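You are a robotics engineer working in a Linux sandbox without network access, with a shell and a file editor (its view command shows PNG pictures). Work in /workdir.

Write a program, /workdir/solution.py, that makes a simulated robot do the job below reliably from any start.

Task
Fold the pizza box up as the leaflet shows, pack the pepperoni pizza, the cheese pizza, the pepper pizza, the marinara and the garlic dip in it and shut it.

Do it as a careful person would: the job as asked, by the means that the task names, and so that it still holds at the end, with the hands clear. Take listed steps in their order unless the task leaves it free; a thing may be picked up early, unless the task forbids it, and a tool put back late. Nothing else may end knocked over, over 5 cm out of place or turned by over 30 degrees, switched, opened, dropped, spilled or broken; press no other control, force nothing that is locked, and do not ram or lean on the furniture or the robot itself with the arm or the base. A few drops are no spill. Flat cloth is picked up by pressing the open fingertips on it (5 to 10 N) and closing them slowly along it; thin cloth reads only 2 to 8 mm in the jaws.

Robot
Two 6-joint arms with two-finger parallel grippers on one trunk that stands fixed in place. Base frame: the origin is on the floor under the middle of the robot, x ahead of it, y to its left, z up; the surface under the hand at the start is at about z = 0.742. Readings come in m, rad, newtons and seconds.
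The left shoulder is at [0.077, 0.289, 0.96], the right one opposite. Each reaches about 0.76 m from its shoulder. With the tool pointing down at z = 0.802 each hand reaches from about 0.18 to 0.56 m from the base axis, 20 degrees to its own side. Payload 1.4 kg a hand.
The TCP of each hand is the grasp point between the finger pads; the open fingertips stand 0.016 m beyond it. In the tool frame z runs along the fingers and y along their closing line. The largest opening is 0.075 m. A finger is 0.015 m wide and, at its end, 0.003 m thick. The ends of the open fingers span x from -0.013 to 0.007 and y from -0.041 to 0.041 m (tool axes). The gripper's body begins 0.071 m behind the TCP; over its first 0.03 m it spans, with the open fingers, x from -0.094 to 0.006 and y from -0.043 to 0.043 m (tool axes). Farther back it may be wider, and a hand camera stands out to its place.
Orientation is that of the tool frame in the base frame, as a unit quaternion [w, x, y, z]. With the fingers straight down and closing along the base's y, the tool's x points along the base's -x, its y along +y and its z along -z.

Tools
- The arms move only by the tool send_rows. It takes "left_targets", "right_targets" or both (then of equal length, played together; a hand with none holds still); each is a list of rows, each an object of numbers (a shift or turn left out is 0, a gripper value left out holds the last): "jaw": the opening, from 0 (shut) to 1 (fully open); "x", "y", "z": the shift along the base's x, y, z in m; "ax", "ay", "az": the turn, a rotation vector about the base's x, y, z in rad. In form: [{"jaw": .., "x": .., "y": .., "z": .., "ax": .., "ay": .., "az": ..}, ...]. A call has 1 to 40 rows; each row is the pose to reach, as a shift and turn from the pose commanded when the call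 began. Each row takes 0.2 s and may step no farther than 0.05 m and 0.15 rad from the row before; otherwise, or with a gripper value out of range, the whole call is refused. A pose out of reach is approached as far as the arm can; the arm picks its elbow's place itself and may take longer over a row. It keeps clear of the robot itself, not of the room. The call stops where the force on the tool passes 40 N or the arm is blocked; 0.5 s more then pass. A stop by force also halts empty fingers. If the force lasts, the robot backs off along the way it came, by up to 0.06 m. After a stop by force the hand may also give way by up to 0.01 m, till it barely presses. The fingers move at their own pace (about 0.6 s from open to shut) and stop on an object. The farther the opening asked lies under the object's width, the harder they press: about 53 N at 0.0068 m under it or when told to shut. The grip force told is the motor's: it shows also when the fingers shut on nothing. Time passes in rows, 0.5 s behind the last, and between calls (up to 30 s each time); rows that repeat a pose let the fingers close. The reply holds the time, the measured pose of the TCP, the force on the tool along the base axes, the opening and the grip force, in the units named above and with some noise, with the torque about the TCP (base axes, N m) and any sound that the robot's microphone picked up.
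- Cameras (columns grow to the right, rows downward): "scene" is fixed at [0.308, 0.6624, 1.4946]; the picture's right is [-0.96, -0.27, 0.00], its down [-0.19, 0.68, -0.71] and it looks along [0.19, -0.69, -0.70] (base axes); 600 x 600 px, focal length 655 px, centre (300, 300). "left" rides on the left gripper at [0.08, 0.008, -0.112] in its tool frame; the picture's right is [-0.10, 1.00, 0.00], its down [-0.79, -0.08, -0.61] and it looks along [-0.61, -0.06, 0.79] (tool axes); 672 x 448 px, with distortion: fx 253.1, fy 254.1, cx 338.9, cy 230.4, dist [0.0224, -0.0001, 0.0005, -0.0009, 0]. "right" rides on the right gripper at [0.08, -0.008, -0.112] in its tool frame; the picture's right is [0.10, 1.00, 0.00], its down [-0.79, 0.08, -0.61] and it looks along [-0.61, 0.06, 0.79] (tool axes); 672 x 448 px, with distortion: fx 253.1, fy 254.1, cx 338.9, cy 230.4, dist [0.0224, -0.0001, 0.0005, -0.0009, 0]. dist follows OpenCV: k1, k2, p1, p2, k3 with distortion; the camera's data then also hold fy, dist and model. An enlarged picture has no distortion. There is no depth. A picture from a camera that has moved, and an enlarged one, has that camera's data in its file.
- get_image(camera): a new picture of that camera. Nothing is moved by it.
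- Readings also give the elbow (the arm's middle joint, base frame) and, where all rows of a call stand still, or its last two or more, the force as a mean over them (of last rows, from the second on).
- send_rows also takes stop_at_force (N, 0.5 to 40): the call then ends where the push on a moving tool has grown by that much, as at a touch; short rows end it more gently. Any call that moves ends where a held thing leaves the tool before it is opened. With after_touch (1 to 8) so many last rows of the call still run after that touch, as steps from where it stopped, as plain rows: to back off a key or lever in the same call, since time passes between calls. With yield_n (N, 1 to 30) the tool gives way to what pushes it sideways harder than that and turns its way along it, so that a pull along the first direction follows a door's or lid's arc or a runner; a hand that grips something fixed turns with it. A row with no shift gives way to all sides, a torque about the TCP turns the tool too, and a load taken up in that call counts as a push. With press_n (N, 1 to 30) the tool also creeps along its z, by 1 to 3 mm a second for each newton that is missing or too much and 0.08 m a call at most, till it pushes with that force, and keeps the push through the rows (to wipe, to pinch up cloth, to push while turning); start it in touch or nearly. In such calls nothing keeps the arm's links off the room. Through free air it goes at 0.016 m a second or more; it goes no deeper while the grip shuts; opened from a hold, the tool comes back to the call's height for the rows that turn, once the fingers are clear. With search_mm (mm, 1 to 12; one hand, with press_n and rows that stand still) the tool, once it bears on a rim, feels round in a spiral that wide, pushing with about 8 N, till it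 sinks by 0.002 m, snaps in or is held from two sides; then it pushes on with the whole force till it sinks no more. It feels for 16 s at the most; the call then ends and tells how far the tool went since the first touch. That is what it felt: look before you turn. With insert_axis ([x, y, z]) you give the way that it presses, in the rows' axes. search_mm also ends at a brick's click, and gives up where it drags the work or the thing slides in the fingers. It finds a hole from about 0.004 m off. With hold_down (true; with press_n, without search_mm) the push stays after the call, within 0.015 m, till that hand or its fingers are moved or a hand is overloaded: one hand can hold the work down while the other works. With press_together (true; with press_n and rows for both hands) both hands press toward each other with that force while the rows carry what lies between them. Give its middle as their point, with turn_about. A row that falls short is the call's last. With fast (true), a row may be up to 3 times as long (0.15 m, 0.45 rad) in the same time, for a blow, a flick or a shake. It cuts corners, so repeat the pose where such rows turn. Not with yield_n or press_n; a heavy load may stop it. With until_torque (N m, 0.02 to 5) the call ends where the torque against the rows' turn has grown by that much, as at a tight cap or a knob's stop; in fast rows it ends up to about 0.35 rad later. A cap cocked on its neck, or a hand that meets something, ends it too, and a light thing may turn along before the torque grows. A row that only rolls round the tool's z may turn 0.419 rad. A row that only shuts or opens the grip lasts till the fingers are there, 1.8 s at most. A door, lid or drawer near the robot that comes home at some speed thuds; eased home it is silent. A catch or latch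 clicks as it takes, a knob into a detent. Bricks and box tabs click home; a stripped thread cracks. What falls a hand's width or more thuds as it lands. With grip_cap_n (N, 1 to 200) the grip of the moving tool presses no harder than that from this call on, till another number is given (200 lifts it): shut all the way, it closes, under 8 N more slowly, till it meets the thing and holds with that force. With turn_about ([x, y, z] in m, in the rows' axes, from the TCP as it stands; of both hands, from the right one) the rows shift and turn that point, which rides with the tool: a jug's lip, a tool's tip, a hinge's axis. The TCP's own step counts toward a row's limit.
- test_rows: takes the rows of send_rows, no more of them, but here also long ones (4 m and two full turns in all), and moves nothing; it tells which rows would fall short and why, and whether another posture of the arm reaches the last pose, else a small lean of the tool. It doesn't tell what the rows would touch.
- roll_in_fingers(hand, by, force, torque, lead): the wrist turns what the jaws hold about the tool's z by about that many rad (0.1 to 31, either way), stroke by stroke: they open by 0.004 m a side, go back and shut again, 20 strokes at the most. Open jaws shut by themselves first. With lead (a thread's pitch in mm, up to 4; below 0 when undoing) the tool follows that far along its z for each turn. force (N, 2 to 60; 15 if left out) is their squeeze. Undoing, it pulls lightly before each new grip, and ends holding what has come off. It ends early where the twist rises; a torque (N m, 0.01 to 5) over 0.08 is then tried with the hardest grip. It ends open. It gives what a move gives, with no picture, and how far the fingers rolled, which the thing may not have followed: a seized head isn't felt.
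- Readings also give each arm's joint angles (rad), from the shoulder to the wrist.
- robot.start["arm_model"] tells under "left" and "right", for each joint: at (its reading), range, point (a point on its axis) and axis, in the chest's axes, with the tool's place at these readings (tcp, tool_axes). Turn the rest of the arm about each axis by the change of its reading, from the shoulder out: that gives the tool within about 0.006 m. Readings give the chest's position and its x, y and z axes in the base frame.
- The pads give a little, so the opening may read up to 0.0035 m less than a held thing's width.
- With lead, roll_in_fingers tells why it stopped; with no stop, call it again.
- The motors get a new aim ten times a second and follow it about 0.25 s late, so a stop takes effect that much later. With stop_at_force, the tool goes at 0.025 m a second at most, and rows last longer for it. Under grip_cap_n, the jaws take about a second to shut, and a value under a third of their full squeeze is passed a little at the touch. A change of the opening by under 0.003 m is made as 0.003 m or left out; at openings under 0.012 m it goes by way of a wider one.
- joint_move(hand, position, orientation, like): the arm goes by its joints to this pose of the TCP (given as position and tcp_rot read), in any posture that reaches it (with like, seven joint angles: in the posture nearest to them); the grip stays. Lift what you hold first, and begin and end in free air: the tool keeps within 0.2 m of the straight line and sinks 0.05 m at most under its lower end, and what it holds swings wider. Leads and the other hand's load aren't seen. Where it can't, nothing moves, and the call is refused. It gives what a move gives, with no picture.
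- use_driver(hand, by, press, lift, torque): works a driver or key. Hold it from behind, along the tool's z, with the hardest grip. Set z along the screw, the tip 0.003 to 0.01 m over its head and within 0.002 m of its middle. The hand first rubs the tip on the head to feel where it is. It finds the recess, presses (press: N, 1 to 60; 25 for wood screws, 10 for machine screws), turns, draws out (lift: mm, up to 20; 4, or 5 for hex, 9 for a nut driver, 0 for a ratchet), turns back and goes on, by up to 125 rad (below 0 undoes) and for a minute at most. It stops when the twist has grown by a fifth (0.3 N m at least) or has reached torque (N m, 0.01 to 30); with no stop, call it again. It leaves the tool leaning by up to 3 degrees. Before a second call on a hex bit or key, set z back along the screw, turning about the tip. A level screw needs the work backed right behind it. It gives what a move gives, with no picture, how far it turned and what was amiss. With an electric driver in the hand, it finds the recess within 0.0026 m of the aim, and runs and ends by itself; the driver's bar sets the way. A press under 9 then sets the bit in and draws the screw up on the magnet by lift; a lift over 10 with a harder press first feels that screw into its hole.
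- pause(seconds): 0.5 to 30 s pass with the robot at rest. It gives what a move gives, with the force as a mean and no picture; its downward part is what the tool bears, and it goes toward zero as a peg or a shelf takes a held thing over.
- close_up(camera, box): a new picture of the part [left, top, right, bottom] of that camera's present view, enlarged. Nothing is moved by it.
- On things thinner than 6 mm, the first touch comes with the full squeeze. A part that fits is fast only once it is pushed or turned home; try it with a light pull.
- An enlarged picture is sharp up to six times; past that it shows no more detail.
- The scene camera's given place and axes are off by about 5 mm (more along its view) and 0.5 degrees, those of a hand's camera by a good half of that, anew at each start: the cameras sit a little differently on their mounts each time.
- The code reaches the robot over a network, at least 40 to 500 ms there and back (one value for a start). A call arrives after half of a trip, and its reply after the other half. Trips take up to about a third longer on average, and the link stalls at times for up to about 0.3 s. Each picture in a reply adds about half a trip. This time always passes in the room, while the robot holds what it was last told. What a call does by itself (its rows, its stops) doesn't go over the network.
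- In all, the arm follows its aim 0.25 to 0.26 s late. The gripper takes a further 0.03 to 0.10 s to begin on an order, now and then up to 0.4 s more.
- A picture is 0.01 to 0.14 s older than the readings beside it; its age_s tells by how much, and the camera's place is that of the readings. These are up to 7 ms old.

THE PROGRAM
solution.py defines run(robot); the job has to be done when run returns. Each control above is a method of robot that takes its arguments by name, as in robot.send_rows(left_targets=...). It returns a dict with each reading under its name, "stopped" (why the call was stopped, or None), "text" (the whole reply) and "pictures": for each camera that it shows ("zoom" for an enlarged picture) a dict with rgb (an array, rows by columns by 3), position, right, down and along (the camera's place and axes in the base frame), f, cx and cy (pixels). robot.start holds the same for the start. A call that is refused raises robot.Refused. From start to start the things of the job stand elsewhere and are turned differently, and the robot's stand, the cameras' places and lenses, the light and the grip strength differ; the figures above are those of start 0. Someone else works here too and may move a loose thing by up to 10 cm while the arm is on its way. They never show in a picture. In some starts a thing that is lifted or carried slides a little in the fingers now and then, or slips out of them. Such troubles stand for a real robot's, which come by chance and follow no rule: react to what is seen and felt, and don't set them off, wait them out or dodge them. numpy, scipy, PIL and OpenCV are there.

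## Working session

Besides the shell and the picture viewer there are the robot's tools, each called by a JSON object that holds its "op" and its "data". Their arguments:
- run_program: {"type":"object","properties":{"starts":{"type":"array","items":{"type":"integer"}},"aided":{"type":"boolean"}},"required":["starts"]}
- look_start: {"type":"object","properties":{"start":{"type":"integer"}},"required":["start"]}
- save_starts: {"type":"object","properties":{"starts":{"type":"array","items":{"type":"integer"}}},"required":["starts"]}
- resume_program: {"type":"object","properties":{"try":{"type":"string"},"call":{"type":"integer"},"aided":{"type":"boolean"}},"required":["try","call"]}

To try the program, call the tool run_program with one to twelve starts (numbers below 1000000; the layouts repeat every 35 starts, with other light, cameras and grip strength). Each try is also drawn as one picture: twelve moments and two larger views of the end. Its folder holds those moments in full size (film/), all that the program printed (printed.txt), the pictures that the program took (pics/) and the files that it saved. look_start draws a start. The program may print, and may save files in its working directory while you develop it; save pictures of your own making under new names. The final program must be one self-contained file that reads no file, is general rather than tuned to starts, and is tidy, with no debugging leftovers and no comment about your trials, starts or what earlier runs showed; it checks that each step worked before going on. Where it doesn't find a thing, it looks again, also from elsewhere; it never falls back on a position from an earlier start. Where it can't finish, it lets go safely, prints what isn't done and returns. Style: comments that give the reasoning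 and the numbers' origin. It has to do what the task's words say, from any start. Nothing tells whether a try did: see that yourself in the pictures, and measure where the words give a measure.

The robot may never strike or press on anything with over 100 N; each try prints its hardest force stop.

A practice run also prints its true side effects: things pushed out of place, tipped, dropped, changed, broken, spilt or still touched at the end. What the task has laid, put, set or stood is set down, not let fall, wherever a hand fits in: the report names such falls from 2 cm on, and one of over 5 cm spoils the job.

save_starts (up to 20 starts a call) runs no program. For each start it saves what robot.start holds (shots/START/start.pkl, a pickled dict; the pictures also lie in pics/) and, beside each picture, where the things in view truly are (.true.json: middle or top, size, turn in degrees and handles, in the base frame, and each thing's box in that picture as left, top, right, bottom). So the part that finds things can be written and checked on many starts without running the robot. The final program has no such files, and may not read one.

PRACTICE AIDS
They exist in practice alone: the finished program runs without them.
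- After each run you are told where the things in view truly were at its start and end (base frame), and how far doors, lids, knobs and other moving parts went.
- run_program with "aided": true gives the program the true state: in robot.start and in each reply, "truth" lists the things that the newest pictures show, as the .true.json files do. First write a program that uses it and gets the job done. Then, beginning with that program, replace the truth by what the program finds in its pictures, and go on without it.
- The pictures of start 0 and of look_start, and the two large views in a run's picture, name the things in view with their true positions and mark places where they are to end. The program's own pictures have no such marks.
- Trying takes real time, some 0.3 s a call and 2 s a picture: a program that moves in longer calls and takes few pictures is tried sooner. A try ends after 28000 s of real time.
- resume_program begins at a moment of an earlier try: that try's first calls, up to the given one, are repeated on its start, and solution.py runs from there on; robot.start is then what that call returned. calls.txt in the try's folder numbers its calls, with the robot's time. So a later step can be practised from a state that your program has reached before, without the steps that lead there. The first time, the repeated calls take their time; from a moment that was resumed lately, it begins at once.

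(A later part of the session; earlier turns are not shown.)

```bash
cd /workdir; cat src/12_food.py src/13_pack.py
```

```text
# ---------------------------------------------------------------------------------------------
# Finding the food by the outline of its top: a pizza's cheese, which is ringed with sauce, and
# a dip's lid. A thing's frame lies in the middle of its foot, with x away from a pizza's crust.
# ---------------------------------------------------------------------------------------------

def ring(radius):
    """Points round a circle, and their outward normals."""
    normals = np.array([(cos(angle), sin(angle)) for angle in range(0, 360, 6)])
    return radius * normals, normals


def oblong(first, last, half):
    start, end, normals = sides_of([(first, -half), (last, -half), (last, half), (first, half)])
    return np.linspace(start, end, 17, axis=1)[:, 1:-1].reshape(-1, 2), np.repeat(normals, 15, 0)


def prism(points, height):
    return np.array([(x, y, z) for x, y in points for z in (0, height)])


# As measured in pictures: the whole thing's corners, the height of the outline, its points and their normals.
Shape = namedtuple("Shape", "corners level points normals")
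PIZZA = Shape(prism(mirrored([(-43, 21), (43, 21)]), 19), 16.0, *oblong(-33, 41, 19))
DIP = Shape(prism(ring(22.5)[0][::5], 21), 21.0, *ring(22.5))
PEPPERONI = PIZZA._replace(    # its cheese also ends at three slices of sausage
    points=np.vstack([PIZZA.points] + [middle + ring(10.3)[0][::3] for middle in ((-20, -2.5), (4, 1), (28, -1))]),
    normals=np.vstack([PIZZA.normals] + 3 * [-DIP.normals[::3]]))
FOOD = {"pepper pizza": PIZZA, "cheese pizza": PIZZA, "pepperoni pizza": PEPPERONI, "garlic dip": DIP, "marinara": DIP}
CHANGES = np.array(list(itertools.product(range(-3, 4), repeat=4)))    # steps in x, y, z and yaw
WELL_SEEN = 0.86    # true outlines mostly score over 0.9, chance ones under 0.75


def tint(name, colours):
    """How red or yellow colours are, as this thing's top is."""
    if name == "marinara":
        return (colours[..., 0] - colours[..., 1]) / 200
    if name == "garlic dip":
        return (colours[..., :2].min(-1) - 0.8 * colours[..., 2]) / 200
    red, green, blue = np.moveaxis(np.log(colours + 40), -1, 0)
    return np.minimum(red, green) - 0.4 * blue


def named(shape, colours, border):
    """Which of the things of this shape, if any, has these colours along a line over its top, and this one at its border."""
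    red, green, blue = border
    hue = 60 * (green - blue) / max(red - min(green, blue), 1)
    if blue > 0.85 * red:
        return None
    if shape is DIP:
        # Both lids bear print, which other round things don't.
        rough = np.abs(np.diff(colours[:, 1], 2)).mean() / red
        return "marinara" if -20 < hue < 15 and rough > 0.026 else "garlic dip" if 35 < hue < 70 and rough > 0.013 else None
    greener = np.log((colours[:, 1] + 10) / (colours[:, 0] + 10) * (red + 10) / (green + 10))
    return 25 < hue < 70 and ("pepperoni pizza" if np.mean(greener < -0.1) > 0.3
                              else "pepper pizza" if np.mean(greener > 0.1) > 0.05 else "cheese pizza")


def likely_places(name, way, colours, seen, step):
    """(row, column, yaw) where the edges in a picture from above best follow a thing's outline."""
    shape, image = FOOD[name], cv2.GaussianBlur(tint(name, colours), (0, 0), 0.8)
    slopes = np.dstack([cv2.Sobel(image, -1, 0, 1), cv2.Sobel(image, -1, 1, 0)]) / 8
    slopes *= cv2.erode(np.float32(seen), np.ones((5, 5)))[..., None] / (np.linalg.norm(slopes, axis=2, keepdims=True) + 0.02)
    half, yaws, scores = int(50 / step), way + np.arange(-90, 90, 5) if shape is not DIP else [way], []
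    for yaw in yaws:
        template, rotation = np.zeros((2 * half + 1, 2 * half + 1, 2), np.float32), rz(yaw)[:2, :2]
        np.subtract.at(template, tuple(np.int32(shape.points @ rotation.T / step + half + 0.5).T), shape.normals @ rotation.T)
        scores.append(cv2.matchTemplate(slopes, template, cv2.TM_CCORR) / len(shape.points))
    best = np.max(scores, 0)
    rows, columns = np.nonzero((best > 0.25) & (best == cv2.dilate(best, np.ones((half, half)))))
    order = np.argsort(-best[rows, columns])[:6]
    return [(row + half, column + half, yaws[np.argmax([score[row, column] for score in scores])])
            for row, column in zip(rows[order], columns[order])]


def fit_food(belief, view, name, guess):
    """Draw a thing's outline onto a picture from a guess of its pose. Gives how well it fits (0 to 1) and the pose."""
    shape, (camera, _) = FOOD[name], belief.camera(view)
    colours = cv2.GaussianBlur(view.rgb.astype(np.float32), (0, 0), 0.7)
    image, to_camera = tint(name, colours), inverse(camera)

    def on_top(place, points):
        return apply(place, np.c_[points, np.full(len(points), shape.level)])

    def sample(picture, points):
        return map_coordinates(picture, view.project(apply(to_camera, points)).T[::-1], order=1, mode="nearest")

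    def visible(points):
        hidden = [hides(*part, camera[:3, 3], points, 1) for part in belief.robot_solids(view.camera) + belief.box_solids()]
        return view.within(view.project(apply(to_camera, points))) & ~np.any(hidden, 0)

    def colours_at(points):
        return np.transpose([sample(colours[..., channel], points) for channel in range(3)])

    shown, place = visible(on_top(guess, shape.points + 2 * shape.normals)), guess
    if shown.mean() < 0.6:
        return 0, guess
    points, normals, spacing, half = shape.points[shown], shape.normals[shown], 0.33, 50
    across = points[:, None] + normals[:, None] * spacing * np.arange(-half, half + 1)[:, None]
    for stride in (2.0, 0.8, 0.3):
        # How steeply the tint falls on the way out across each point, and how far each change would move that point.
        profiles = sample(image, on_top(place, across.reshape(-1, 2))).reshape(len(points), -1)
        falls = np.maximum(-gaussian_filter1d(profiles, 1.5, order=1) / spacing, 0)
        eye = apply(inverse(place), camera[:3, 3])
        slopes = np.c_[normals, np.sum((points - eye[:2]) * normals, 1) / (eye[2] - shape.level),
                       np.radians(points[:, 0] * normals[:, 1] - points[:, 1] * normals[:, 0])]
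        changes = stride * CHANGES * (1, 1, 1, shape is not DIP)
        index = np.clip(np.int32(changes @ slopes.T / spacing + half + 0.5), 0, 2 * half)
        merits = gaussian_filter1d(np.log1p(falls / 0.03), 1.5 * stride)[np.arange(len(points)), index].mean(1)
        best = np.argmax(merits - ((place[2, 3] + changes[:, 2] - guess[2, 3]) / 40) ** 2)
        place = place @ pose(changes[best, :3], rz(changes[best, 3]))
    score = np.tanh(gaussian_filter1d(falls, 3)[np.arange(len(points)), index[best]] / 0.025).mean()
    rim = shape.points[:60]
    *inside, border = (on_top(place, share * rim + (1 - share) * rim.mean(0)) for share in (0.2, 0.35, 0.5, 0.65, 0.85))
    inside, border = (points[visible(points)] for points in (np.vstack(inside), border))
    if len(inside) < 140 or len(border) < 35 or named(shape, colours_at(inside), np.median(colours_at(border), 0)) != name:
        return 0, guess
    return score * min(shown.mean() + 0.15, 1), place


def find_food(belief, view, expected, middle, reach):
    """The poses of the food that a picture shows within reach of a point, or where it is expected."""
    step, found = 2.0, {}
    xs, ys = (np.arange(value - reach, value + reach, step) for value in middle[:2])
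    height = belief["box"][2] + 22    # the tops, be it on the board, on the table or in the box
    colours, seen = from_above(belief, view, xs, ys, height)
    for name, shape in FOOD.items():
        # A crust is hard to tell from the board. It is taken to start on the left; 8 mm of error would do no harm.
        way = yaw_of(expected[name]) if name in expected else -90
        fits = [fit_food(belief, view, name, pose((xs[row], ys[column], height - shape.level), rz(yaw)))
                for row, column, yaw in likely_places(name, way, colours, seen, step)]
        if name in expected:
            score, place = fit_food(belief, view, name, expected[name])
            fits.append((score + 0.12, place))
        score, place = max(fits, key=lambda fit: fit[0], default=(0, None))
        tell_food(name,fits)    # DEV
        if score > WELL_SEEN:
            found[name] = place
    return found


def note_food(cell, view, middle, reach=190):
    """Take in the food that a picture shows, and give its names."""
    found = find_food(cell.belief, view, cell.food, middle, reach)
    for name, place in found.items():
        cell.put_food(name, place)
    return set(found)


def look_for(cell, name):
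    """Look where a thing last was, also with the scene camera, and then at one part of the table after another."""
    last = [cell.food[name][:3, 3]] if name in cell.food else []
    spots = 3 * last + [apply(cell.lane, (x, y, 0)) for y in (250, 120, 380, 0) for x in (-20, 120, 260)]
    for number, spot in enumerate(spots):
        hand = "left" if spot[1] > -60 else "right"
        cell.park(OTHER[hand])
        with contextlib.suppress(Trouble):
            view = cell.view_of(hand, spot + (0, 0, 20), 220, (0, -60, 60)[number % 3])
            cell.belief.see_box(view)
            if name in note_food(cell, view, spot):
                return
        if number % 3 == 2 and name in note_food(cell, cell.close_up(spot, 330), spot, 330):
            return
    raise Trouble(f"the {name} isn't to be found")


def survey_food(cell):
    """Find all the food. Tall things such as the leaflet may stand anywhere beyond what has been found so far."""
    for name in FOOD:
        if name not in cell.food:
            look_for(cell, name)
        x, y, _ = np.max([place[:3, 3] for place in cell.food.values()], 0)
        table = cell.belief["box"][2]
        cell.tall_things = [(pose((x + 55, y, table), ry(20)), block((0, -150, -20), (300, 400, 350)))]
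        cell.tall_things += [(pose((x, y, table)), block((-600, left, -20), (100, 500, height))) for left, height in ((55, 38), (145, 75))]


# ---------------------------------------------------------------------------------------------
# Packing. The pizzas lie side by side against the back ears and the dips in front of them, which
# leaves a few millimetres along the walls for the lid's flaps.
# ---------------------------------------------------------------------------------------------

GENTLE = 4.0       # N of grip; soft food dents from 7 N on
CARRIED = 66.0     # the foot of a thing clears the walls at this height
# The way of each thing's foot into its place. It comes down where there is room and is then
# moved up to its neighbour, so that the arm's errors of 2 or 3 mm don't add up.
WAYS_IN = {"pepper pizza": [(14, -42, 6), (31, -52, 4)],
           "cheese pizza": [(14, 5, 6), (31, -4, 4)],
           "pepperoni pizza": [(14, 48, 6), (31, 48, 4)],
           "marinara": [(-33, -40, 28), (-46, -40, 26), (-46, -40, 6), (-35, -40, 4)],
           "garlic dip": [(-33, 40, 28), (-46, 40, 26), (-46, 40, 6), (-35, 40, 4)]}


def food_hold(slant):
    """The tool's pose on a thing: the middle of the pads' lowest part over its middle, the tips 3 mm above its foot."""
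    tool = pose((0, 0, 0), ry(-slant) @ DOWN) @ pose((4, 0, -6))
    return pose((0, 0, 3 - apply(tool, FINGER_POINTS)[:, 2].min())) @ tool


def breadth(name):
    return np.ptp(FOOD[name].corners[:, 1])


def put_path(belief, name, hold):
    """From over the box into a thing's place, and away."""
    way = WAYS_IN[name]
    steps = [Step(belief.box @ pose(point) @ hold, breadth(name), squeeze=True)
             for point in [(*way[0][:2], CARRIED), *way, (*way[-1][:2], -1)]]
    free = Step(steps[-1].tool, breadth(name) + 5)
    return steps[:1], steps[1:], [free, raised(free, CARRIED)]


def pack_path(cell, name, twist, slant, askew):
    """Take a thing into the box. Where the hand comes askew, the jaws turn it.

    In the last steps the fingers are meant to nudge the neighbours, so these are rated with narrower jaws.
    """
    hold = food_hold(slant)
    held = Step(cell.food[name] @ pose((0, 0, 0), rz(twist + askew)) @ hold, breadth(name), squeeze=True)
    around = Step(held.tool, breadth(name) + (8 if name in cell.packed else 20 + abs(askew) / 3))
    over, down, leave = put_path(cell.belief, name, hold)
    lifted = raised(held, over[0].tool[2, 3] - held.tool[2, 3])
    carry = [blend(lifted, over[0], share)._replace(load=apply(inverse(hold), FOOD[name].corners)) for share in np.linspace(0, 1, 10)]
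    return [raised(around, 60), raised(around, 26)], [around, held], carry, down[:-2] + [step._replace(gap=20) for step in down[-2:] + leave]


def pack_options(cell, name):
    turns = itertools.product((0, 180), (0, -12, 12)) if FOOD[name] is not DIP else itertools.product(range(0, 360, 20), [0])
    return [(abs(askew) / 2 + abs(slant - 15) / 8, partial(pack_path, cell, name, twist, slant, askew))
            for (twist, askew), slant in itertools.product(turns, (-8, 0, 8, 15, 25, 35))]


def rake_path(cell, name, twist, lean, heading, distance):
    """The flat of the shut fingers comes down behind a thing and draws it along."""
    frame = cell.food[name] @ pose((0, 0, 0), rz(twist))
    behind, drawn = (fingers_at(frame, (breadth(name) / 2 + 16 - way, -3 * sin(heading), 6), ry(-lean) @ rz(heading))
                     for way in (0, distance))
    return [raised(behind, 60), raised(behind, 24)], [behind, drawn], [raised(blend(behind, drawn, 1 - 20 / distance), 8), raised(drawn, 60)]


def reach_for_food(cell, name, options):
    """Go to just over a thing and look, till it is seen to lie where the hand went."""
    for _ in range(5):
        place = cell.food[name]
        cost, hand, make, _ = cell.choose(options, (name, "base"))
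        if make is None:
            raise Trouble(f"no arm can get at the {name}")
        note('chose',hand,f'{cost:.1f}',make.func.__name__,brief(make.args[2:]),None)    # DEV
        cell.park(OTHER[hand])
        cell.go(hand, make()[0][0])
        cell.settle(hand, make()[0][1:])
        if name not in note_food(cell, cell.picture(hand), place[:3, 3]):
            cell.lift_off(hand)
            look_for(cell, name)
        elif np.abs(apply(cell.food[name], FOOD[name].corners) - apply(place, FOOD[name].corners)).max() < 10:
            return hand, make
        else:
            cell.lift_off(hand)
    raise Trouble(f"the {name} doesn't stay in its place")


def check_held(cell, hand, name):
    if not -9 < cell.belief.gap(hand) - breadth(name) < 5:
        raise Trouble(f"the {name} isn't in the {hand} hand")


def aim_at_box(cell, hand, name, twist, slant):
    """From over the box, see where it stands and how a thing sits in the jaws. Gives the tool's pose on that thing."""
    belief, hold = cell.belief, food_hold(slant)
    for _ in range(4):
        check_held(cell, hand, name)
        view, before = cell.picture(hand), belief["box"][:2]
        belief.box_may_slide(3)
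        seen = belief.see_box(view, 0.6) or find_box(belief, view) or find_box(belief, cell.picture("scene"))
        foot = belief.tool(hand) @ inverse(hold)
        score, place = fit_food(belief, view, name, foot @ pose((0, 0, 0), rz(-twist)))
        note('  in hand',f'{score:.2f}',(inverse(foot)@place)[:3,3],seen)    # DEV
        if score > WELL_SEEN:
            hold = pose(-(inverse(foot) @ place)[:3, 3] * (1, 0, 1)) @ hold
        if seen and np.linalg.norm(belief["box"][:2] - before) < 8:
            return hold
        cell.move(hand, [raised(put_path(belief, name, hold)[0][0], 0 if seen else 50)])
    raise Trouble("the box isn't to be found")


def draw_nearer(cell, name, farthest):
    """Bring a thing within this distance of an arm's foot. A leaning finger reaches 120 mm farther than the jaws."""
    distance = min(np.linalg.norm((cell.food[name][:3, 3] - arm.chain.points[0])[:2]) for arm in cell.arms.values())
    if distance > farthest:
        twists = (90, -90) if FOOD[name] is not DIP else range(0, 360, 30)
        options = [(lean / 8, partial(rake_path, cell, name, twist, lean, heading, distance - farthest + 50))
                   for twist, lean, heading in itertools.product(twists, (22, 30, 38, 45), (90, -90))]
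        hand, make = reach_for_food(cell, name, options)
        near, draw, leave = make()
        cell.settle(hand, near[1:])
        cell.move(hand, draw + leave, speed=40)
        cell.put_food(name, pose(draw[1].tool[:3, 3] - draw[0].tool[:3, 3]) @ cell.food[name])
        look_for(cell, name)


def pack(cell, name, attempt):
    belief, options = cell.belief, pack_options(cell, name)
    look_for(cell, name)
    draw_nearer(cell, name, 550 if attempt < 2 else 510)
    places = [in_lane(cell, x, yaw, left) for x in (370, 330, 410) for yaw, left in ((-20, 15), (0, 0), (-35, 25))]
    make_room(cell, places, partial(cell.choose, options, (name, "base")), 200)
    hand, make = reach_for_food(cell, name, options)
    (near, (around, held), carry, _), (twist, slant) = make(), make.args[2:4]
    cell.settle(hand, near[1:])
    cell.move(hand, [around], speed=50, rest=1)
    show(cell,hand,'around')    # DEV
    cell.move(hand, [held], rest=8, grip_cap_n=GENTLE)
    show(cell,hand,'held');snap(cell,cam=hand)    # DEV
    check_held(cell, hand, name)
    cell.move(hand, carry, speed=80, rest=1)
    try:
        hold = aim_at_box(cell, hand, name, twist, slant)
    except Trouble:
        if belief.gap(hand) > 20:    # still held: take it back
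            cell.move(hand, carry[::-1] + [held], speed=80)
        raise
    over, down, leave = put_path(belief, name, hold)
    cell.settle(hand, over)
    check_held(cell, hand, name)
    cell.move(hand, down, speed=40, rest=2)
    show(cell,hand,'down')    # DEV
    cell.move(hand, leave[:1], rest=4)
    cell.move(hand, leave[1:], speed=50)
    cell.put_food(name, down[-1].tool @ inverse(hold) @ pose((0, 0, 0), rz(-twist)))
    belief.box_may_slide(4)
    look_for(cell, name)


def room_round(cell, name):
    """The least room between a thing and the walls, less what the lid's flaps take."""
    if name not in cell.packed:
        return -np.inf
    x, y, z = apply(cell.packed[name], FOOD[name].corners).T
    return min(x.min() + 64, HALF_X + 2 - x.max(), 83 - np.abs(y).max(), 32 - z.max())
```

```bash
cd /workdir; cat src/dev.py; cat mk fin; cat tools/sm tools/lg; tools/sm 076
```

```text
# ======================= development only =======================
import pickle as _pk, os as _os, time as _time
np.set_printoptions(precision=1,suppress=True,linewidth=220)
_log=open('log.txt','w'); _S={'n':0,'calls':0,'truth':{},'cell':None}
def note(*a):
    _log.write(' '.join(f'{x:.2f}' if isinstance(x,(float,np.floating)) else str(x) for x in a)+'\n');_log.flush()
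_N={'left side':'left','right side':'right','front wall':'front','wall top':'top','inner wall':'inner','back wall':'back','left lid wing':'left flap','right lid wing':'right flap','front flap':'lip','lid flap':'lip'}
def _sh(n): return {'left':'L','right':'R'}.get(n,''.join(w[0] for w in n.split()) if ' ' in n else n)
class Spy:
    def __init__(s,r): s._r=r; s.start=r.start; s.Refused=r.Refused; s._t(r.start)
    def _t(s,r):
        _S['truth']={_N.get(n:=x['name'].replace('pizza box ',''),n):x for x in r.get('truth',[])}
    def __getattr__(s,n):
        def f(**k):
            r=getattr(s._r,n)(**k);_S['calls']+=1;s._t(r)
            for l in r['text'].split('\n'):
                if any(w in l for w in('sound','click','heard','thud','left the','slip','reach','stopped')): note('  TEXT',l)
            return r
        return f
def truth(full=False):
    T=_S['truth'];b=T.get('pizza box')
    now={_sh(k):(f"{v['now']:.0f}" if abs(v['now'])>2.5 else '0') for k,v in sorted(T.items()) if 'now' in v}
    if b: now['box']='(%.0f %.0f %.0f y%.0f t%.0f)'%(*np.array(b['centre'])*1000,b['yaw']+90,b['tilt'])
    old=_S.setdefault('told',{});out=' '.join(f'{k}={v}' for k,v in now.items() if old.get(k,'0')!=v or(full and v!='0'));old.update(now)
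    return 'T '+out if out else ''
def est(b): return f"E {b['box'][[0,1,2,5]]} "+' '.join(f'{_sh(k)}={b[k]:.0f}'+'?'*(k in b.vague()) for k in sorted(CREASES) if abs(b[k])>2.5)
def show(cell,h,t='',finger=0):
    b=cell.belief;a=cell.arms[h];want=apply(inverse(b.box)@a.step.tool,TIP+(0,finger*a.step.gap/2,0));r=b.reading
    note(f"#{_S['calls']} {t} {h[0]} tip",cell.tip(h,finger),'err',cell.tip(h,finger)-want,'rot',np.degrees(rotvec(b.tool(h)[:3,:3]@a.step.tool[:3,:3].T))@b.box[:3,:3],'F',np.array(r[h+'_ft_force']),f"gap {b.gap(h):.1f}/{r[h+'_finger_force']:.0f}",truth())
def tell_fit(self,view):
    _S['q'].append(f'{self.share:.2f}'+','.join(map(_sh,self.doubted[:3])))
    im=view.rgb[...,::-1].copy();l=self.outline(view,np.arange(len(EDGE_POINT)),self.robot_solids(view.camera))
    for p,s in zip(l.pixels,self.support(view,l)): cv2.circle(im,(int(p[0]*8),int(p[1]*8)),7,(255,0,0) if s>.5 else (0,0,255),-1,cv2.LINE_AA,3)
    cv2.imwrite(f"fit_{_S['calls']:03}_{view.camera}.jpg",im)
_see=Belief.see_box
def _see_box(self,view,*a):
    n=f"{_S['calls']:03}_{view.camera}";_S['q']=[]
    pre=(self.state.copy(),self.covariance.copy(),{k:v for k,v in self.reading.items() if k!='pictures'})
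    _pk.dump((pre,{k:v for k,v in view.__dict__.items() if k!='tree'},_S['truth'],{k:v for k,v in _S['start'].items() if k!='pictures'}),open(f'look_{n}.pkl','wb'))
    ok=_see(self,view,*a)
    e,t=errs(self) if ok else "LOST",truth()
    if e or t or len(_S['q'])>1 or self.share<.85: note(f"  look {n} q={'/'.join(_S['q'])}",e,t)
    return ok
Belief.see_box=_see_box
def snap(cell,p=(0,0,20),r=130,cam='scene'):
    v=cell.close_up(apply(cell.belief.box,p),r) if cam=='scene' else cell.picture(cam)
    cv2.imwrite(f"snap_{_S['calls']:03}.jpg",v.rgb[...,::-1]);note('  snap',_S['calls'],truth())
def mark(cell,name):
    cell.belief.reading=cell.robot.pause(seconds=.5)
    d={k:v for k,v in cell.__dict__.items() if k not in('robot','belief','arms','scene')};d['_locked']=cell.belief.locked
    _pk.dump((_S['start'],cell.belief.state,cell.belief.covariance,{h:(a.command,a.joints,a.heading,tuple(a.step)) for h,a in cell.arms.items()},d,_S['calls']),open(f'mark_{name}.pkl','wb'))
    note('MARK',name,'call',_S['calls'],'t',cell.belief.reading['time'])
def begin(robot,saved=None):
    robot=Spy(robot);_S['start']=now=robot.start
    if saved is None: return Cell(robot)
    robot.start,x,P,arms,d,_S['calls']=_pk.load(open(saved,'rb'));_S['start']=robot.start
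    cell=Cell(robot);cell.__dict__.update(d);b=cell.belief;b.state,b.covariance,b.reading=x,P,now;b.locked=d.get('_locked',set())
    for h,a in cell.arms.items(): a.command,a.joints,a.heading,s=arms[h];a.step=Step(*s);a.step=a.step._replace(push=np.r_[a.step.push,0,0,0][:6])
    return cell
def zoomtip(cell,h,box=(270,140,410,233)):
    im=cell.robot.close_up(camera=h,box=list(box))['pictures']['zoom']['rgb'];cv2.imwrite(f"snap_{_S['calls']:03}.jpg",np.asarray(im)[...,::-1])
def brief(a):
    if isinstance(a,dict): return '{'+' '.join(f'{_sh(k)}:{brief(v)}' for k,v in a.items())+'}'
    if isinstance(a,(tuple,list)): return '('+' '.join(map(brief,a))+')'
    if isinstance(a,np.ndarray): return brief(list(a[:3,3] if len(a)==4 and a.ndim>1 else 100*a[:,2] if a.ndim>1 else a))
    return f'{a:.0f}' if isinstance(a,(float,np.floating)) else str(a)[:30]
def guarded(f):
    def run(robot):
        try: f(robot)
        except Exception:
            import traceback;note(traceback.format_exc()[-700:])
    return run
def errs(b):
    T=_S['truth'];out=[f"{_sh(k)}={b[k]:.0f}{'?'*(k in b.vague())}"+(f"({T[k]['now']:.0f})" if k in T else '') for k in CREASES if k in b.vague() or k in T and abs(b[k]-T[k]['now'])>3.5]
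    if 'pizza box' in T:
        t=T['pizza box'];d=b['box'][[0,1,2,5]]-[*np.array(t['centre'])*1000,t['yaw']+90]
        if np.abs(d-_S.get('d',0)).max()>2.5: out.append(f'dbox={d}');_S['d']=d
    elif not T: return est(b)
    return 'E '+' '.join(out) if out else ''
def play(robot,first=0,last=99,saved=None):
    cell=begin(robot,saved)
    if not saved: survey(cell);mark(cell,'0')
    for i,job in list(enumerate(jobs(cell)))[first:last]:
        insist(cell,job);mark(cell,str(i+1))
    return cell

F={'rough':0}
def tell_food(n,fits): F[n]=fits
def keep(cell,view):
    b=cell.belief
    pre=(b.state.copy(),b.covariance.copy(),{k:v for k,v in b.reading.items() if k!='pictures'})
    _pk.dump((pre,{k:v for k,v in view.__dict__.items() if k!='tree'},_S['truth'],{k:v for k,v in _S['start'].items() if k!='pictures'}),open(f"food_{_S['calls']:03}_{view.camera}.pkl",'wb'))
_nf=note_food
def note_food(cell,view,*a):
    keep(cell,view);r=_nf(cell,view,*a);T=_S['truth'];out=[];cv2.imwrite(f"food_{_S['calls']:03}.jpg",view.rgb[...,::-1])
    for n in sorted(r):
        s=n[:7].strip()+'%.2f'%max(f[0] for f in F[n])
        if n in T:
            c=np.array(T[n]['centre'])*1000-(0,0,T[n]['size'][2]*500);d=cell.food[n][:3,3]-c
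            if n in cell.packed and 'pizza box' in T:
                t=T['pizza box'];q=apply(inverse(pose(np.array(t['centre'])*1000,rz(t['yaw']+90))),c);d=cell.packed[n][:3,3]-q
                if np.abs(q-_S.get(n,0)).max()>2: s+=f"@{brief(q)}y{T[n]['yaw']-t['yaw']-90:.0f}";_S[n]=q
            if np.abs(d).max()>3.5: s+='d'+brief(d)
        out.append(s)
    note(f"  food {_S['calls']}{view.camera[0]}",*out);return r
#!/bin/bash
# mk exp.py : builds a development solution.py
cd /workdir; cat src/[0-9]*.py src/dev.py ${1:-exp.py} > solution.py; python3 -c "import ast;ast.parse(open('solution.py').read())"
#!/bin/bash
# builds the final solution.py
cd /workdir; cat src/[0-9]*.py | grep -v '# DEV' > solution.py; python3 -c "exec(open('solution.py').read())"; wc solution.py
#!/bin/bash
# sm run : one line per start with the jobs' results
for d in /workdir/runs/$1_start*; do echo -n "${d##*start}: "; grep -E "^JOB|^TROUBLE|Error|^Trouble" $d/log.txt | sed -E 's/^JOB .* #0 -> /| /; s/^JOB .* -> //; s/^TROUBLE.*/T/' | tr '\n' ' '; echo; done
#!/bin/bash
# lg dir from to : the log between two marks, without the routine lines
awk -v a="MARK $2 " -v b="MARK $3 " 'index($0,b){exit} f{print} index($0,a){f=1}' /workdir/runs/$1/log.txt | grep -v "^out of" | grep -v "${V:-XXX}" | sed -e 's/  */ /g' -e 's/\[ /[/g' | cut -c1-${W:-170}
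0: | 12 T 17 91 | 18 90 | 82 | 55 85 | 76 92 | 44 87 | 1 | 21 90 | 22 87 | 68 T | 22 42 | 5 | 3 | 6 T | -inf T -inf T -inf T -inf T -inf 
12: 
14: | 91 | 17 89 | 83 | 67 84 | 63 88 | 91 | 1 | 22 89 | 23 88 | 14 16 -16 1 -7 
18: | 19 90 | 19 85 | 81 | 56 85 | 75 92 | 44 87 | 1 | 22 90 | 22 87 | 67 | 42 | 7 | 1 T | -inf T -inf 6 | 7 | 6 | 179 
19: | 19 91 | 18 85 | 83 | 47 85 | 75 91 | 91 | 1 | 22 90 | 20 87 | 14 7 74 | 42 | 7 | 5 | 13 | 3 | 7 | 180 
7: | 0 11 91 T | 1 18 86 | 45 85 | 46 85 | 75 91 | 44 87 | 1 | 20 91 | 21 88 | 17 68 | 42 | 2 | 4 | 5 | 7 | 7 | 180 
```

```bash
cd /workdir; cat src/06_belief.py src/07_find.py
```

```text
# ---------------------------------------------------------------------------------------------
# One Kalman filter for the box's pose, its crease angles, and the errors of arms and cameras.
# The box itself is the calibration target: every picture of it also tells where that hand is.
# ---------------------------------------------------------------------------------------------

def small_motion(values):
    """The pose for a shift (mm) and a rotation vector (degrees)."""
    return pose(values[:3], turn(np.radians(values[3:])))


def twists(frame):
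    """(velocity at the origin, spin) for a mm along, and a degree about, each axis of a frame."""
    axes = frame[:3, :3].T
    return np.r_[np.c_[axes, np.zeros((3, 3))], hinge_twists(frame[:3, 3], axes)]


def hinge_twists(points, axes):
    return np.radians(np.c_[np.cross(points, axes), axes])


class Belief:
    # Standard deviations (mm, degrees) before anything has been seen, after the robot's data.
    # "play" is what the model leaves out; it is drawn anew for each picture.
    ARM_SPREAD = {"joints": [1.2, 1.2, 1.2, 3, 2, 2], "foot": [8, 4, 3, 0.8, 0.8, 0.1],
                  "mount": [3, 3, 3, 0.3, 0.3, 0.3], "play": [0.5, 0.5, 0.5, 0.2, 0.2, 0.2]}
    # Creases in a row are sought together, over these angles.
    ROWS = [("front", "top", "inner"), ("back", "lid")]
    RANGES = {"front": range(0, 97, 6), "top": (3, 35, 82), "inner": range(0, 131, 8),
              "back": range(0, 91, 6), "lid": range(-9, 100, 3)}
    WRIST_SAG = 0.0075    # degrees that the wrist's hinge gives per mm of the hand's overhang

    def __init__(self, start, chains):
        self.chains, self.reading = chains, start
        self.locked = set()    # the creases that the front wall's tabs hold fast
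        spread = {"box": [15, 15, 8, 0.01, 0.01, 3], "scene": [5, 5, 10, 0.5, 0.5, 0.5]}
        spread.update({name: [0.01] for name in CREASES})
        spread.update({(hand, name): values for hand in HANDS for name, values in self.ARM_SPREAD.items()})
        ends = np.cumsum([len(values) for values in spread.values()])
        self.part = {name: np.arange(end - len(values), end) for (name, values), end in zip(spread.items(), ends)}
        self.state = np.zeros(ends[-1])
        self.covariance = np.diag(np.concatenate(list(spread.values())) ** 2.0)

    def __getitem__(self, name):
        values = self.state[self.part[name]]
        return values if len(values) > 1 else values[0]

    def spread(self, name):
        return np.sqrt(self.covariance[self.part[name], self.part[name]]).squeeze()

    def loosen(self, name, spread):
        self.covariance[self.part[name], self.part[name]] += np.square(spread)

    def assume(self, name, value, spread):
        """Forget what was known about a part of the state."""
        self.state[self.part[name]] = value
        self.covariance[self.part[name]] = self.covariance[:, self.part[name]] = 0
        self.loosen(name, spread)

    def vague(self):
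        return [name for name in CREASES if self.spread(name) > 8]

    def box_may_slide(self, distance):
        self.loosen("box", [distance, distance, 0, 0, 0, distance / 2])

    @property
    def box(self):
        return small_motion(self["box"])

    def put_box(self, place):
        self.state[self.part["box"][[0, 1, 5]]] = *place[:2, 3], yaw_of(place)

    @property
    def angles(self):
        return {name: self[name] for name in CREASES}

    def panel(self, name, changes):
        """A panel's pose, were some crease angles or the box's pose different."""
        if name == "base":
            return changes["box"] if "box" in changes else self.box
        return self.panel(PANELS[name][0], changes) @ hinged(name, changes[name] if name in changes else self[name])

    def panels(self, changes):
        box = changes.get("box", self.box)
        return {name: box @ frame for name, frame in panel_poses({**self.angles, **changes}).items()}

    def edges(self, changes):
        """The points of the blank's edges, were some crease angles or the box's pose different."""
        frames = np.array(list(self.panels(changes).values()))[EDGE_PANEL]
        return np.einsum("nij,nj->ni", frames[:, :3, :3], EDGE_POINT) + frames[:, :3, 3]

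    def joints(self, hand):
        return self.chains[hand].solve(read_pose(self.reading, hand))    # finer than their own readings

    def gap(self, hand):
        return 1000 * self.reading[hand + "_finger_gap"]

    def offsets(self, hand, joints):
        """By how much the joints truly stand beyond their readings."""
        offsets = self[hand, "joints"]
        offsets[3] += self.WRIST_SAG * (74 + 56 * np.sin(joints[4])) * np.sin(joints[1:4].sum())
        return np.radians(offsets)

    def foot(self, hand):
        """The motion that takes an arm's base from its stated pose to its true one."""
        point = self.chains[hand].points[0]
        return pose(point) @ small_motion(self[hand, "foot"]) @ pose(-point)

    def tool_at(self, hand, joints):
        """The tool's true pose at these joint readings."""
        return self.foot(hand) @ self.chains[hand].forward(joints + self.offsets(hand, joints))[0]

    def joints_for(self, hand, tool):
        joints = self.chains[hand].solve(inverse(self.foot(hand)) @ tool)
        return joints - self.offsets(hand, joints - self.offsets(hand, joints))

    def tool(self, hand):
        return self.tool_at(hand, self.joints(hand))

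    def camera(self, view):
        """The true pose of a view's camera, and its twist for each entry of the state."""
        slopes, hand = np.zeros((len(self.state), 6)), view.camera
        if hand == "scene":
            slopes[self.part["scene"]] = twists(view.stated)
            return view.stated @ small_motion(self["scene"]), slopes
        tool = self.tool(hand) @ small_motion(self[hand, "play"])
        camera = tool @ self.mount(view)
        _, points, axes = self.chains[hand].forward(self.joints(hand))
        for name, rows in (("joints", hinge_twists(points, axes)), ("foot", twists(pose(points[0]))),
                           ("mount", twists(camera)), ("play", twists(tool))):
            slopes[self.part[hand, name]] = rows
        return camera, slopes

    def mount(self, view):
        return inverse(read_pose(self.reading, view.camera)) @ view.stated @ small_motion(self[view.camera, "mount"])

    def measure(self, slopes, errors, spread):
        gain = self.covariance @ slopes.T @ np.linalg.inv(slopes @ self.covariance @ slopes.T
                                                          + spread ** 2 * np.eye(len(errors)))
        self.state = self.state + gain @ errors
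        self.covariance = self.covariance - gain @ slopes @ self.covariance

    def see_fingertips(self, view):
        """Find a hand camera's mount from its own fingertips. Tells whether they were seen."""
        apex = self.gap(view.camera) / 2 + 1.7    # half a fingertip's thickness outside the gap
        tips = apply(inverse(self.mount(view)), [(6, apex, 15.5), (6, -apex, 15.5)])
        expected = view.project(tips)
        seen = [view.fingertip(pixel) for pixel in expected]
        if any(pixel is None for pixel in seen):
            return False
        slopes, errors = np.zeros((4, len(self.state))), (seen - expected).ravel()
        slopes[:, self.part[view.camera, "mount"]] = np.transpose(
            [(view.project(apply(small_motion(-0.1 * step), tips)) - expected).ravel() / 0.1 for step in np.eye(6)])
        if errors @ np.linalg.solve(slopes @ self.covariance @ slopes.T + 0.25 * np.eye(4), errors) > 20:
            return False
        self.measure(slopes, errors, 0.5)
        return True

    def arm_solids(self, hand, joints=None):
        joints = self.joints(hand) if joints is None else joints
        links = link_solids(*self.chains[hand].forward(joints)[1:])
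        return hand_solids(self.tool_at(hand, joints), self.gap(hand)) + links

    def robot_solids(self, camera):
        """The parts of the robot that may hide things from a camera."""
        solids = [(np.eye(4), block((-200, -400, 745), (145, 400, 865)))]
        for hand in HANDS:
            solids += hand_solids(self.tool(hand), self.gap(hand), False) if hand == camera else self.arm_solids(hand)
        return solids

    def box_solids(self):
        return list(zip(self.panels({}).values(), PANEL_SOLIDS))

    def outline(self, view, index, solids=None):
        """These points of the cut edges as a view should show them; with solids, only the visible ones."""
        camera, slopes = self.camera(view)
        eye, to_camera = camera[:3, 3], inverse(camera)
        frames = np.array(list(self.panels({}).values()))
        frame = frames[EDGE_PANEL[index]]
        points = np.einsum("nij,nj->ni", frame[:, :3, :3], EDGE_POINT[index]) + frame[:, :3, 3]
        outward = np.einsum("nij,nj->ni", frame[:, :3, :3], EDGE_NORMAL[index])
        facing = np.sum(unit(eye - points) * frame[:, :3, 2], 1)
        face = frame[:, :3, 2] * np.sign(facing)[:, None]
        points = points + face * CARD / 2    # the rim of the face that is turned to the camera
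        local = apply(to_camera, points)
        pixels = view.project(local)
        along = view.project(apply(to_camera, points + np.cross(face, outward))) - pixels
        normals = unit(along[:, ::-1] * [-1, 1])
        # Where the brown cut face shows, the edge is strong. Where it doesn't, card before card has no edge.
        cut = np.sum((view.project(apply(to_camera, points - face * CARD)) - pixels) * normals, 1) * ~EDGE_CREASED[index]
        keep = np.ones(len(index), bool)
        if solids is not None:
            creased, slot = EDGE_CREASED[index], EDGE_PANEL[index] == 0
            keep = (local[:, 2] > 25) & view.within(pixels) & ~(slot & (self["top"] > 60))
            # Outer faces that look sideways are as dark as the table.
            keep &= np.where(facing < 0, (face[:, 2] > 0.5) | (cut > 1.2), ~creased)
            ends = points + 0.3 * face + 0.3 * outward
            for blocker, planes in solids:
                keep[keep] = ~hides(blocker, planes, eye, ends[keep], 3)
            bare = (cut < 0.5) & ~slot    # the table shows through the base's slots
            ends[bare] = 2 * (points + 3 * outward)[bare] - eye
            for blocker, planes in zip(frames, PANEL_SOLIDS):
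                keep[keep] = ~hides(blocker, planes, eye, ends[keep], 0)
        return Outline(index[keep], points[keep], local[keep], pixels[keep], normals[keep], cut[keep] > 1.2,
                       np.minimum(np.linalg.norm(along[keep], axis=1), 1), camera, slopes, frames)

    def edge_slopes(self, view, line):
        """Pixels that each edge point moves across its edge, per unit of each entry of the state."""
        gradient = np.transpose([np.sum((view.project(line.local + 0.1 * step) - line.pixels) * line.normals, 1) / 0.1
                                 for step in np.eye(3)]) @ line.camera[:3, :3].T
        wrench = np.c_[gradient, np.cross(line.points, gradient)]
        slopes = -wrench @ line.slopes.T
        slopes[:, self.part["box"]] = wrench @ twists(pose(self["box"][:3])).T
        for number, (name, (_, point, axis, _)) in enumerate(PANELS.items()):
            if name != "base":
                frame = line.frames[number]
                twist = hinge_twists(apply(frame, [(*point, 0)]), [frame[:3, :3] @ (*axis, 0)])
                slopes[:, self.part[name]] = wrench @ twist.T * CARRIES[number, EDGE_PANEL[line.index]][:, None]
        return slopes

    def support(self, view, line, blur=1.5):
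        """For each edge point, from 0 to 1, how well the picture bears it out."""
        across, found = view.nearest(line.pixels, line.normals, line.strong, 2 * blur + 4)
        return found * np.exp(-0.5 * (across / blur) ** 2)

    def evidence(self, view, line, blur=1.5):
        """Edges that are seen count for a pose, those that are missing count against it."""
        return np.sum(line.weights * (self.support(view, line, blur) - 0.3))

    def sweep(self, view, names, solids):
        """Try creases at all angles, with a mild liking for the expected ones, and keep the best."""
        entries = np.concatenate([self.part[name] for name in names])
        expected, spread = self.state[entries], np.array([self.spread(name) for name in names])
        edges, scores = np.flatnonzero(carried_edges(*names)), {}
        for angles in itertools.product(*(self.RANGES.get(name, range(-39, 150, 3)) for name in names)):
            self.state[entries] = angles
            scores[angles] = (self.evidence(view, self.outline(view, edges, solids), 3)
                              - 3 * np.log1p(0.5 * np.sum(((angles - expected) / spread) ** 2)))
        self.state[entries] = max(scores, key=scores.get)

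    def refine(self, view, edges, prior, stiffness, solids):
        """Draw the state onto the picture's edges, by Gauss-Newton steps that trust ever less."""
        for round_, blur in enumerate((8, 5, 3, 2, 1.5, 1.2, 1.2)):
            line = self.outline(view, edges, solids) if round_ in (0, 3, 5) else self.outline(view, line.index)
            across, found = view.nearest(line.pixels, line.normals, line.strong, 2.5 * blur + 4)
            # Neighbouring points err together, so each counts as if it were 1.5 px off at least.
            weights = line.weights * found / (1 + (across / blur) ** 2) ** 2 / max(blur, 1.5) ** 2
            slopes = self.edge_slopes(view, line)
            information = stiffness + slopes.T @ (slopes * weights[:, None])
            self.state = self.state + np.linalg.solve(
                information, slopes.T @ (weights * across) - stiffness @ (self.state - prior))
        change = self.state - prior
        score = self.evidence(view, self.outline(view, edges, solids)) - 0.5 * change @ stiffness @ change
        return score, self.state, information

    def fit(self, view, solids):
        """Fit the parts of the box whose shape is known, then seek each vague crease by itself.

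        A crease stays vague unless its own edges are plainly seen.
        """
        for hand in HANDS:
            self.assume((hand, "play"), 0, self.ARM_SPREAD["play"])
        prior, stiffness = self.state.copy(), np.linalg.inv(self.covariance)
        vague = self.vague()
        edges = np.flatnonzero(~carried_edges(*vague))
        line = self.outline(view, edges, solids)
        # Edges only draw from nearby, so start from the most promising of many random states too.
        draws = np.random.default_rng(0).standard_normal((600, len(prior))) @ np.linalg.cholesky(self.covariance).T
        for name in vague:
            draws[:, self.part[name]] = 0
        some = slice(None, None, 1 + len(line.index) // 120)
        shifts = draws @ self.edge_slopes(view, line)[some].T
        across, found = view.nearest(line.pixels[some] + shifts[..., None] * line.normals[some], line.normals[some],
                                     line.strong[some], 12)
        promise = (found * np.exp(-0.5 * (across / 5) ** 2)) @ line.weights[some]
        results = []
        for self.state in [prior, *(prior + draws[np.argsort(-promise)[:3]])]:
            results.append(self.refine(view, edges, prior, stiffness, solids))
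        _, self.state, information = max(results, key=lambda result: result[0])
        for name in list(vague):
            row = [other for other in self.row_of(name) if other in vague]
            others = [other for other in vague if other not in row]
            if row[:1] != [name] or any(carries(other, name) for other in others):
                continue
            before = self.state.copy()
            self.sweep(view, row, solids)
            _, _, sharper = self.refine(view, np.flatnonzero(carried_edges(name) | ~carried_edges(*others)), prior, stiffness, solids)
            line = self.outline(view, np.flatnonzero(carried_edges(name)), solids)
            borne = np.bincount(EDGE_PANEL[line.index], line.weights * (self.support(view, line) - 0.45), len(PANELS))
            plain = [other for other, best in zip(PANELS, np.maximum(borne, CARRIES @ borne)) if other in row and best > 2]
            if name in plain:
                vague, information = [other for other in vague if other not in plain], sharper
            else:
                self.state = before
        spreads = {name: self.spread(name) for name in vague}
        self.covariance = np.linalg.inv(information)
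        self.covariance = (self.covariance + self.covariance.T) / 2
        for name, spread in spreads.items():
            self.assume(name, prior[self.part[name]], spread)

    def row_of(self, name):
        return next((row for row in self.ROWS if name in row), (name,))

    def see_box(self, view, least=0.75):
        """Take a picture in if the box can be made to fit it, and tell whether it could.

        The crease of a panel whose edges are missing is doubted and sought anew; failing that,
        the box's place is doubted.
        """
        state, covariance, vague = self.state, self.covariance, self.vague()
        solids, fits = self.robot_solids(view.camera), []
        for slide, share in ((0, least), (12, 0.8)):
            doubted = set()
            for _ in range(3):
                self.state, self.covariance = state.copy(), covariance.copy()
                self.box_may_slide(slide)
                for name in set(CREASES) - self.locked:    # bent creases creep a little
                    self.loosen(name, 10 if name in doubted else 0.7 * (abs(self[name]) > 4))
                self.fit(view, solids)
                line = self.outline(view, np.flatnonzero(~carried_edges(*set(vague) & set(self.vague()))), solids)
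                due, seen = (np.bincount(EDGE_PANEL[line.index], weights, len(PANELS))
                             for weights in (line.weights, line.weights * self.support(view, line)))
                self.share=seen.sum()/max(due.sum(),1);self.doubted=sorted(doubted);tell_fit(self,view)    # DEV
                if seen.sum() > max(share * due.sum(), 15):
                    fits.append((seen.sum() - 0.3 * due.sum() - 2 * len(doubted), self.state, self.covariance))
                lacking = np.maximum(0.5 * due - seen, CARRIES @ (0.5 * due - seen))
                missing = {other for name, lack in zip(CREASES, lacking[1:]) if lack > 2 for other in self.row_of(name)}
                if missing <= doubted | self.locked:
                    break
                doubted |= missing
            if fits:
                break
        _, self.state, self.covariance = max(fits, key=lambda fit: fit[0], default=(0, state, covariance))
        return bool(fits)


Outline = namedtuple("Outline", "index points local pixels normals strong weights camera slopes frames")


# ---------------------------------------------------------------------------------------------
# Finding things on the table, in pictures redrawn as seen from above.
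# ---------------------------------------------------------------------------------------------

def from_above(belief, view, xs, ys, height):
    """A view's colours over a level grid (rows along x), and where the robot doesn't hide them."""
    camera, _ = belief.camera(view)
    points = np.stack([*np.meshgrid(xs, ys, indexing="ij"), np.full((len(xs), len(ys)), height)], -1)
    local = apply(inverse(camera), points)
    pixels = view.project(local).astype(np.float32)
    coarse = points[::3, ::3]
    hidden = np.zeros(coarse.shape[:2], np.uint8)
    for frame, planes in belief.robot_solids(view.camera):
        hidden |= hides(frame, planes, camera[:3, 3], coarse.reshape(-1, 3), 3).reshape(hidden.shape)
    hidden = np.repeat(np.repeat(hidden, 3, 0), 3, 1)[:len(xs), :len(ys)]
    colours = cv2.remap(view.rgb, pixels, None, cv2.INTER_LINEAR).astype(np.float32)
    return colours, view.within(pixels) & (local[..., 2] > 25) & (hidden == 0)


def find_box(belief, view):
    """Seek the box wherever the arms could work on it, and tell whether it was found.

    It is tried where its shape, as the camera would see it, best matches what is white.
    """
    step, height = 3.0, belief["box"][2]
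    xs, ys = np.arange(-70, 930, step), np.arange(-750, 550, step)
    colours, seen = from_above(belief, view, xs, ys, height)
    green = colours[..., 1] - (colours[..., 0] + colours[..., 2]) / 2
    table = seen & (green > 0.06 * colours[..., 1]) & (colours[..., 1] >= colours[..., 0])
    level = np.median(colours[table].min(1)) if table.any() else 120
    white = seen & ~table & (colours.min(2) > level) & (colours.min(2) > 0.75 * colours.max(2))
    evidence = np.float32(white) - np.float32(seen & ~white) * np.where(table, 1, 0.3).astype(np.float32)
    eye = belief.camera(view)[0][:3, 3] - belief["box"][:3]
    origin, places = np.array([90, 115]), []
    for yaw in range(-60, 61, 3):
        shape = np.zeros((215, 210), np.uint8)
        for name, frame in panel_poses(belief.angles).items():
            corners = apply(frame, [(x, y, 0) for x, y in PANELS[name][3]]) @ rz(yaw).T
            corners = (eye + (corners - eye) * eye[2] / (eye[2] - corners[:, 2:]))[:, :2] / step + origin
            cv2.fillConvexPoly(shape, np.int32(corners[:, ::-1].round()), 1)
        # Card inside the outline and none in a band of 2 cm round it.
        template = 2 * np.float32(shape) - cv2.dilate(shape, np.ones((15, 15)))
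        _, score, _, (column, row) = cv2.minMaxLoc(cv2.matchTemplate(evidence, template, cv2.TM_CCORR))
        places.append((score, xs[row + origin[0]], ys[column + origin[1]], yaw))
    state, covariance, tried = belief.state, belief.covariance, []
    for _, *place in sorted(places, reverse=True):
        if len(tried) < 3 and all(np.abs(np.subtract(place, other) * (1, 1, 2)).max() > 12 for other in tried):
            tried.append(place)
            belief.state, belief.covariance = state.copy(), covariance.copy()
            belief.state[belief.part["box"][[0, 1, 5]]] = place
            belief.box_may_slide(10)
            if belief.see_box(view, 0.7):
                return True
    belief.state, belief.covariance = state, covariance
    return False
```

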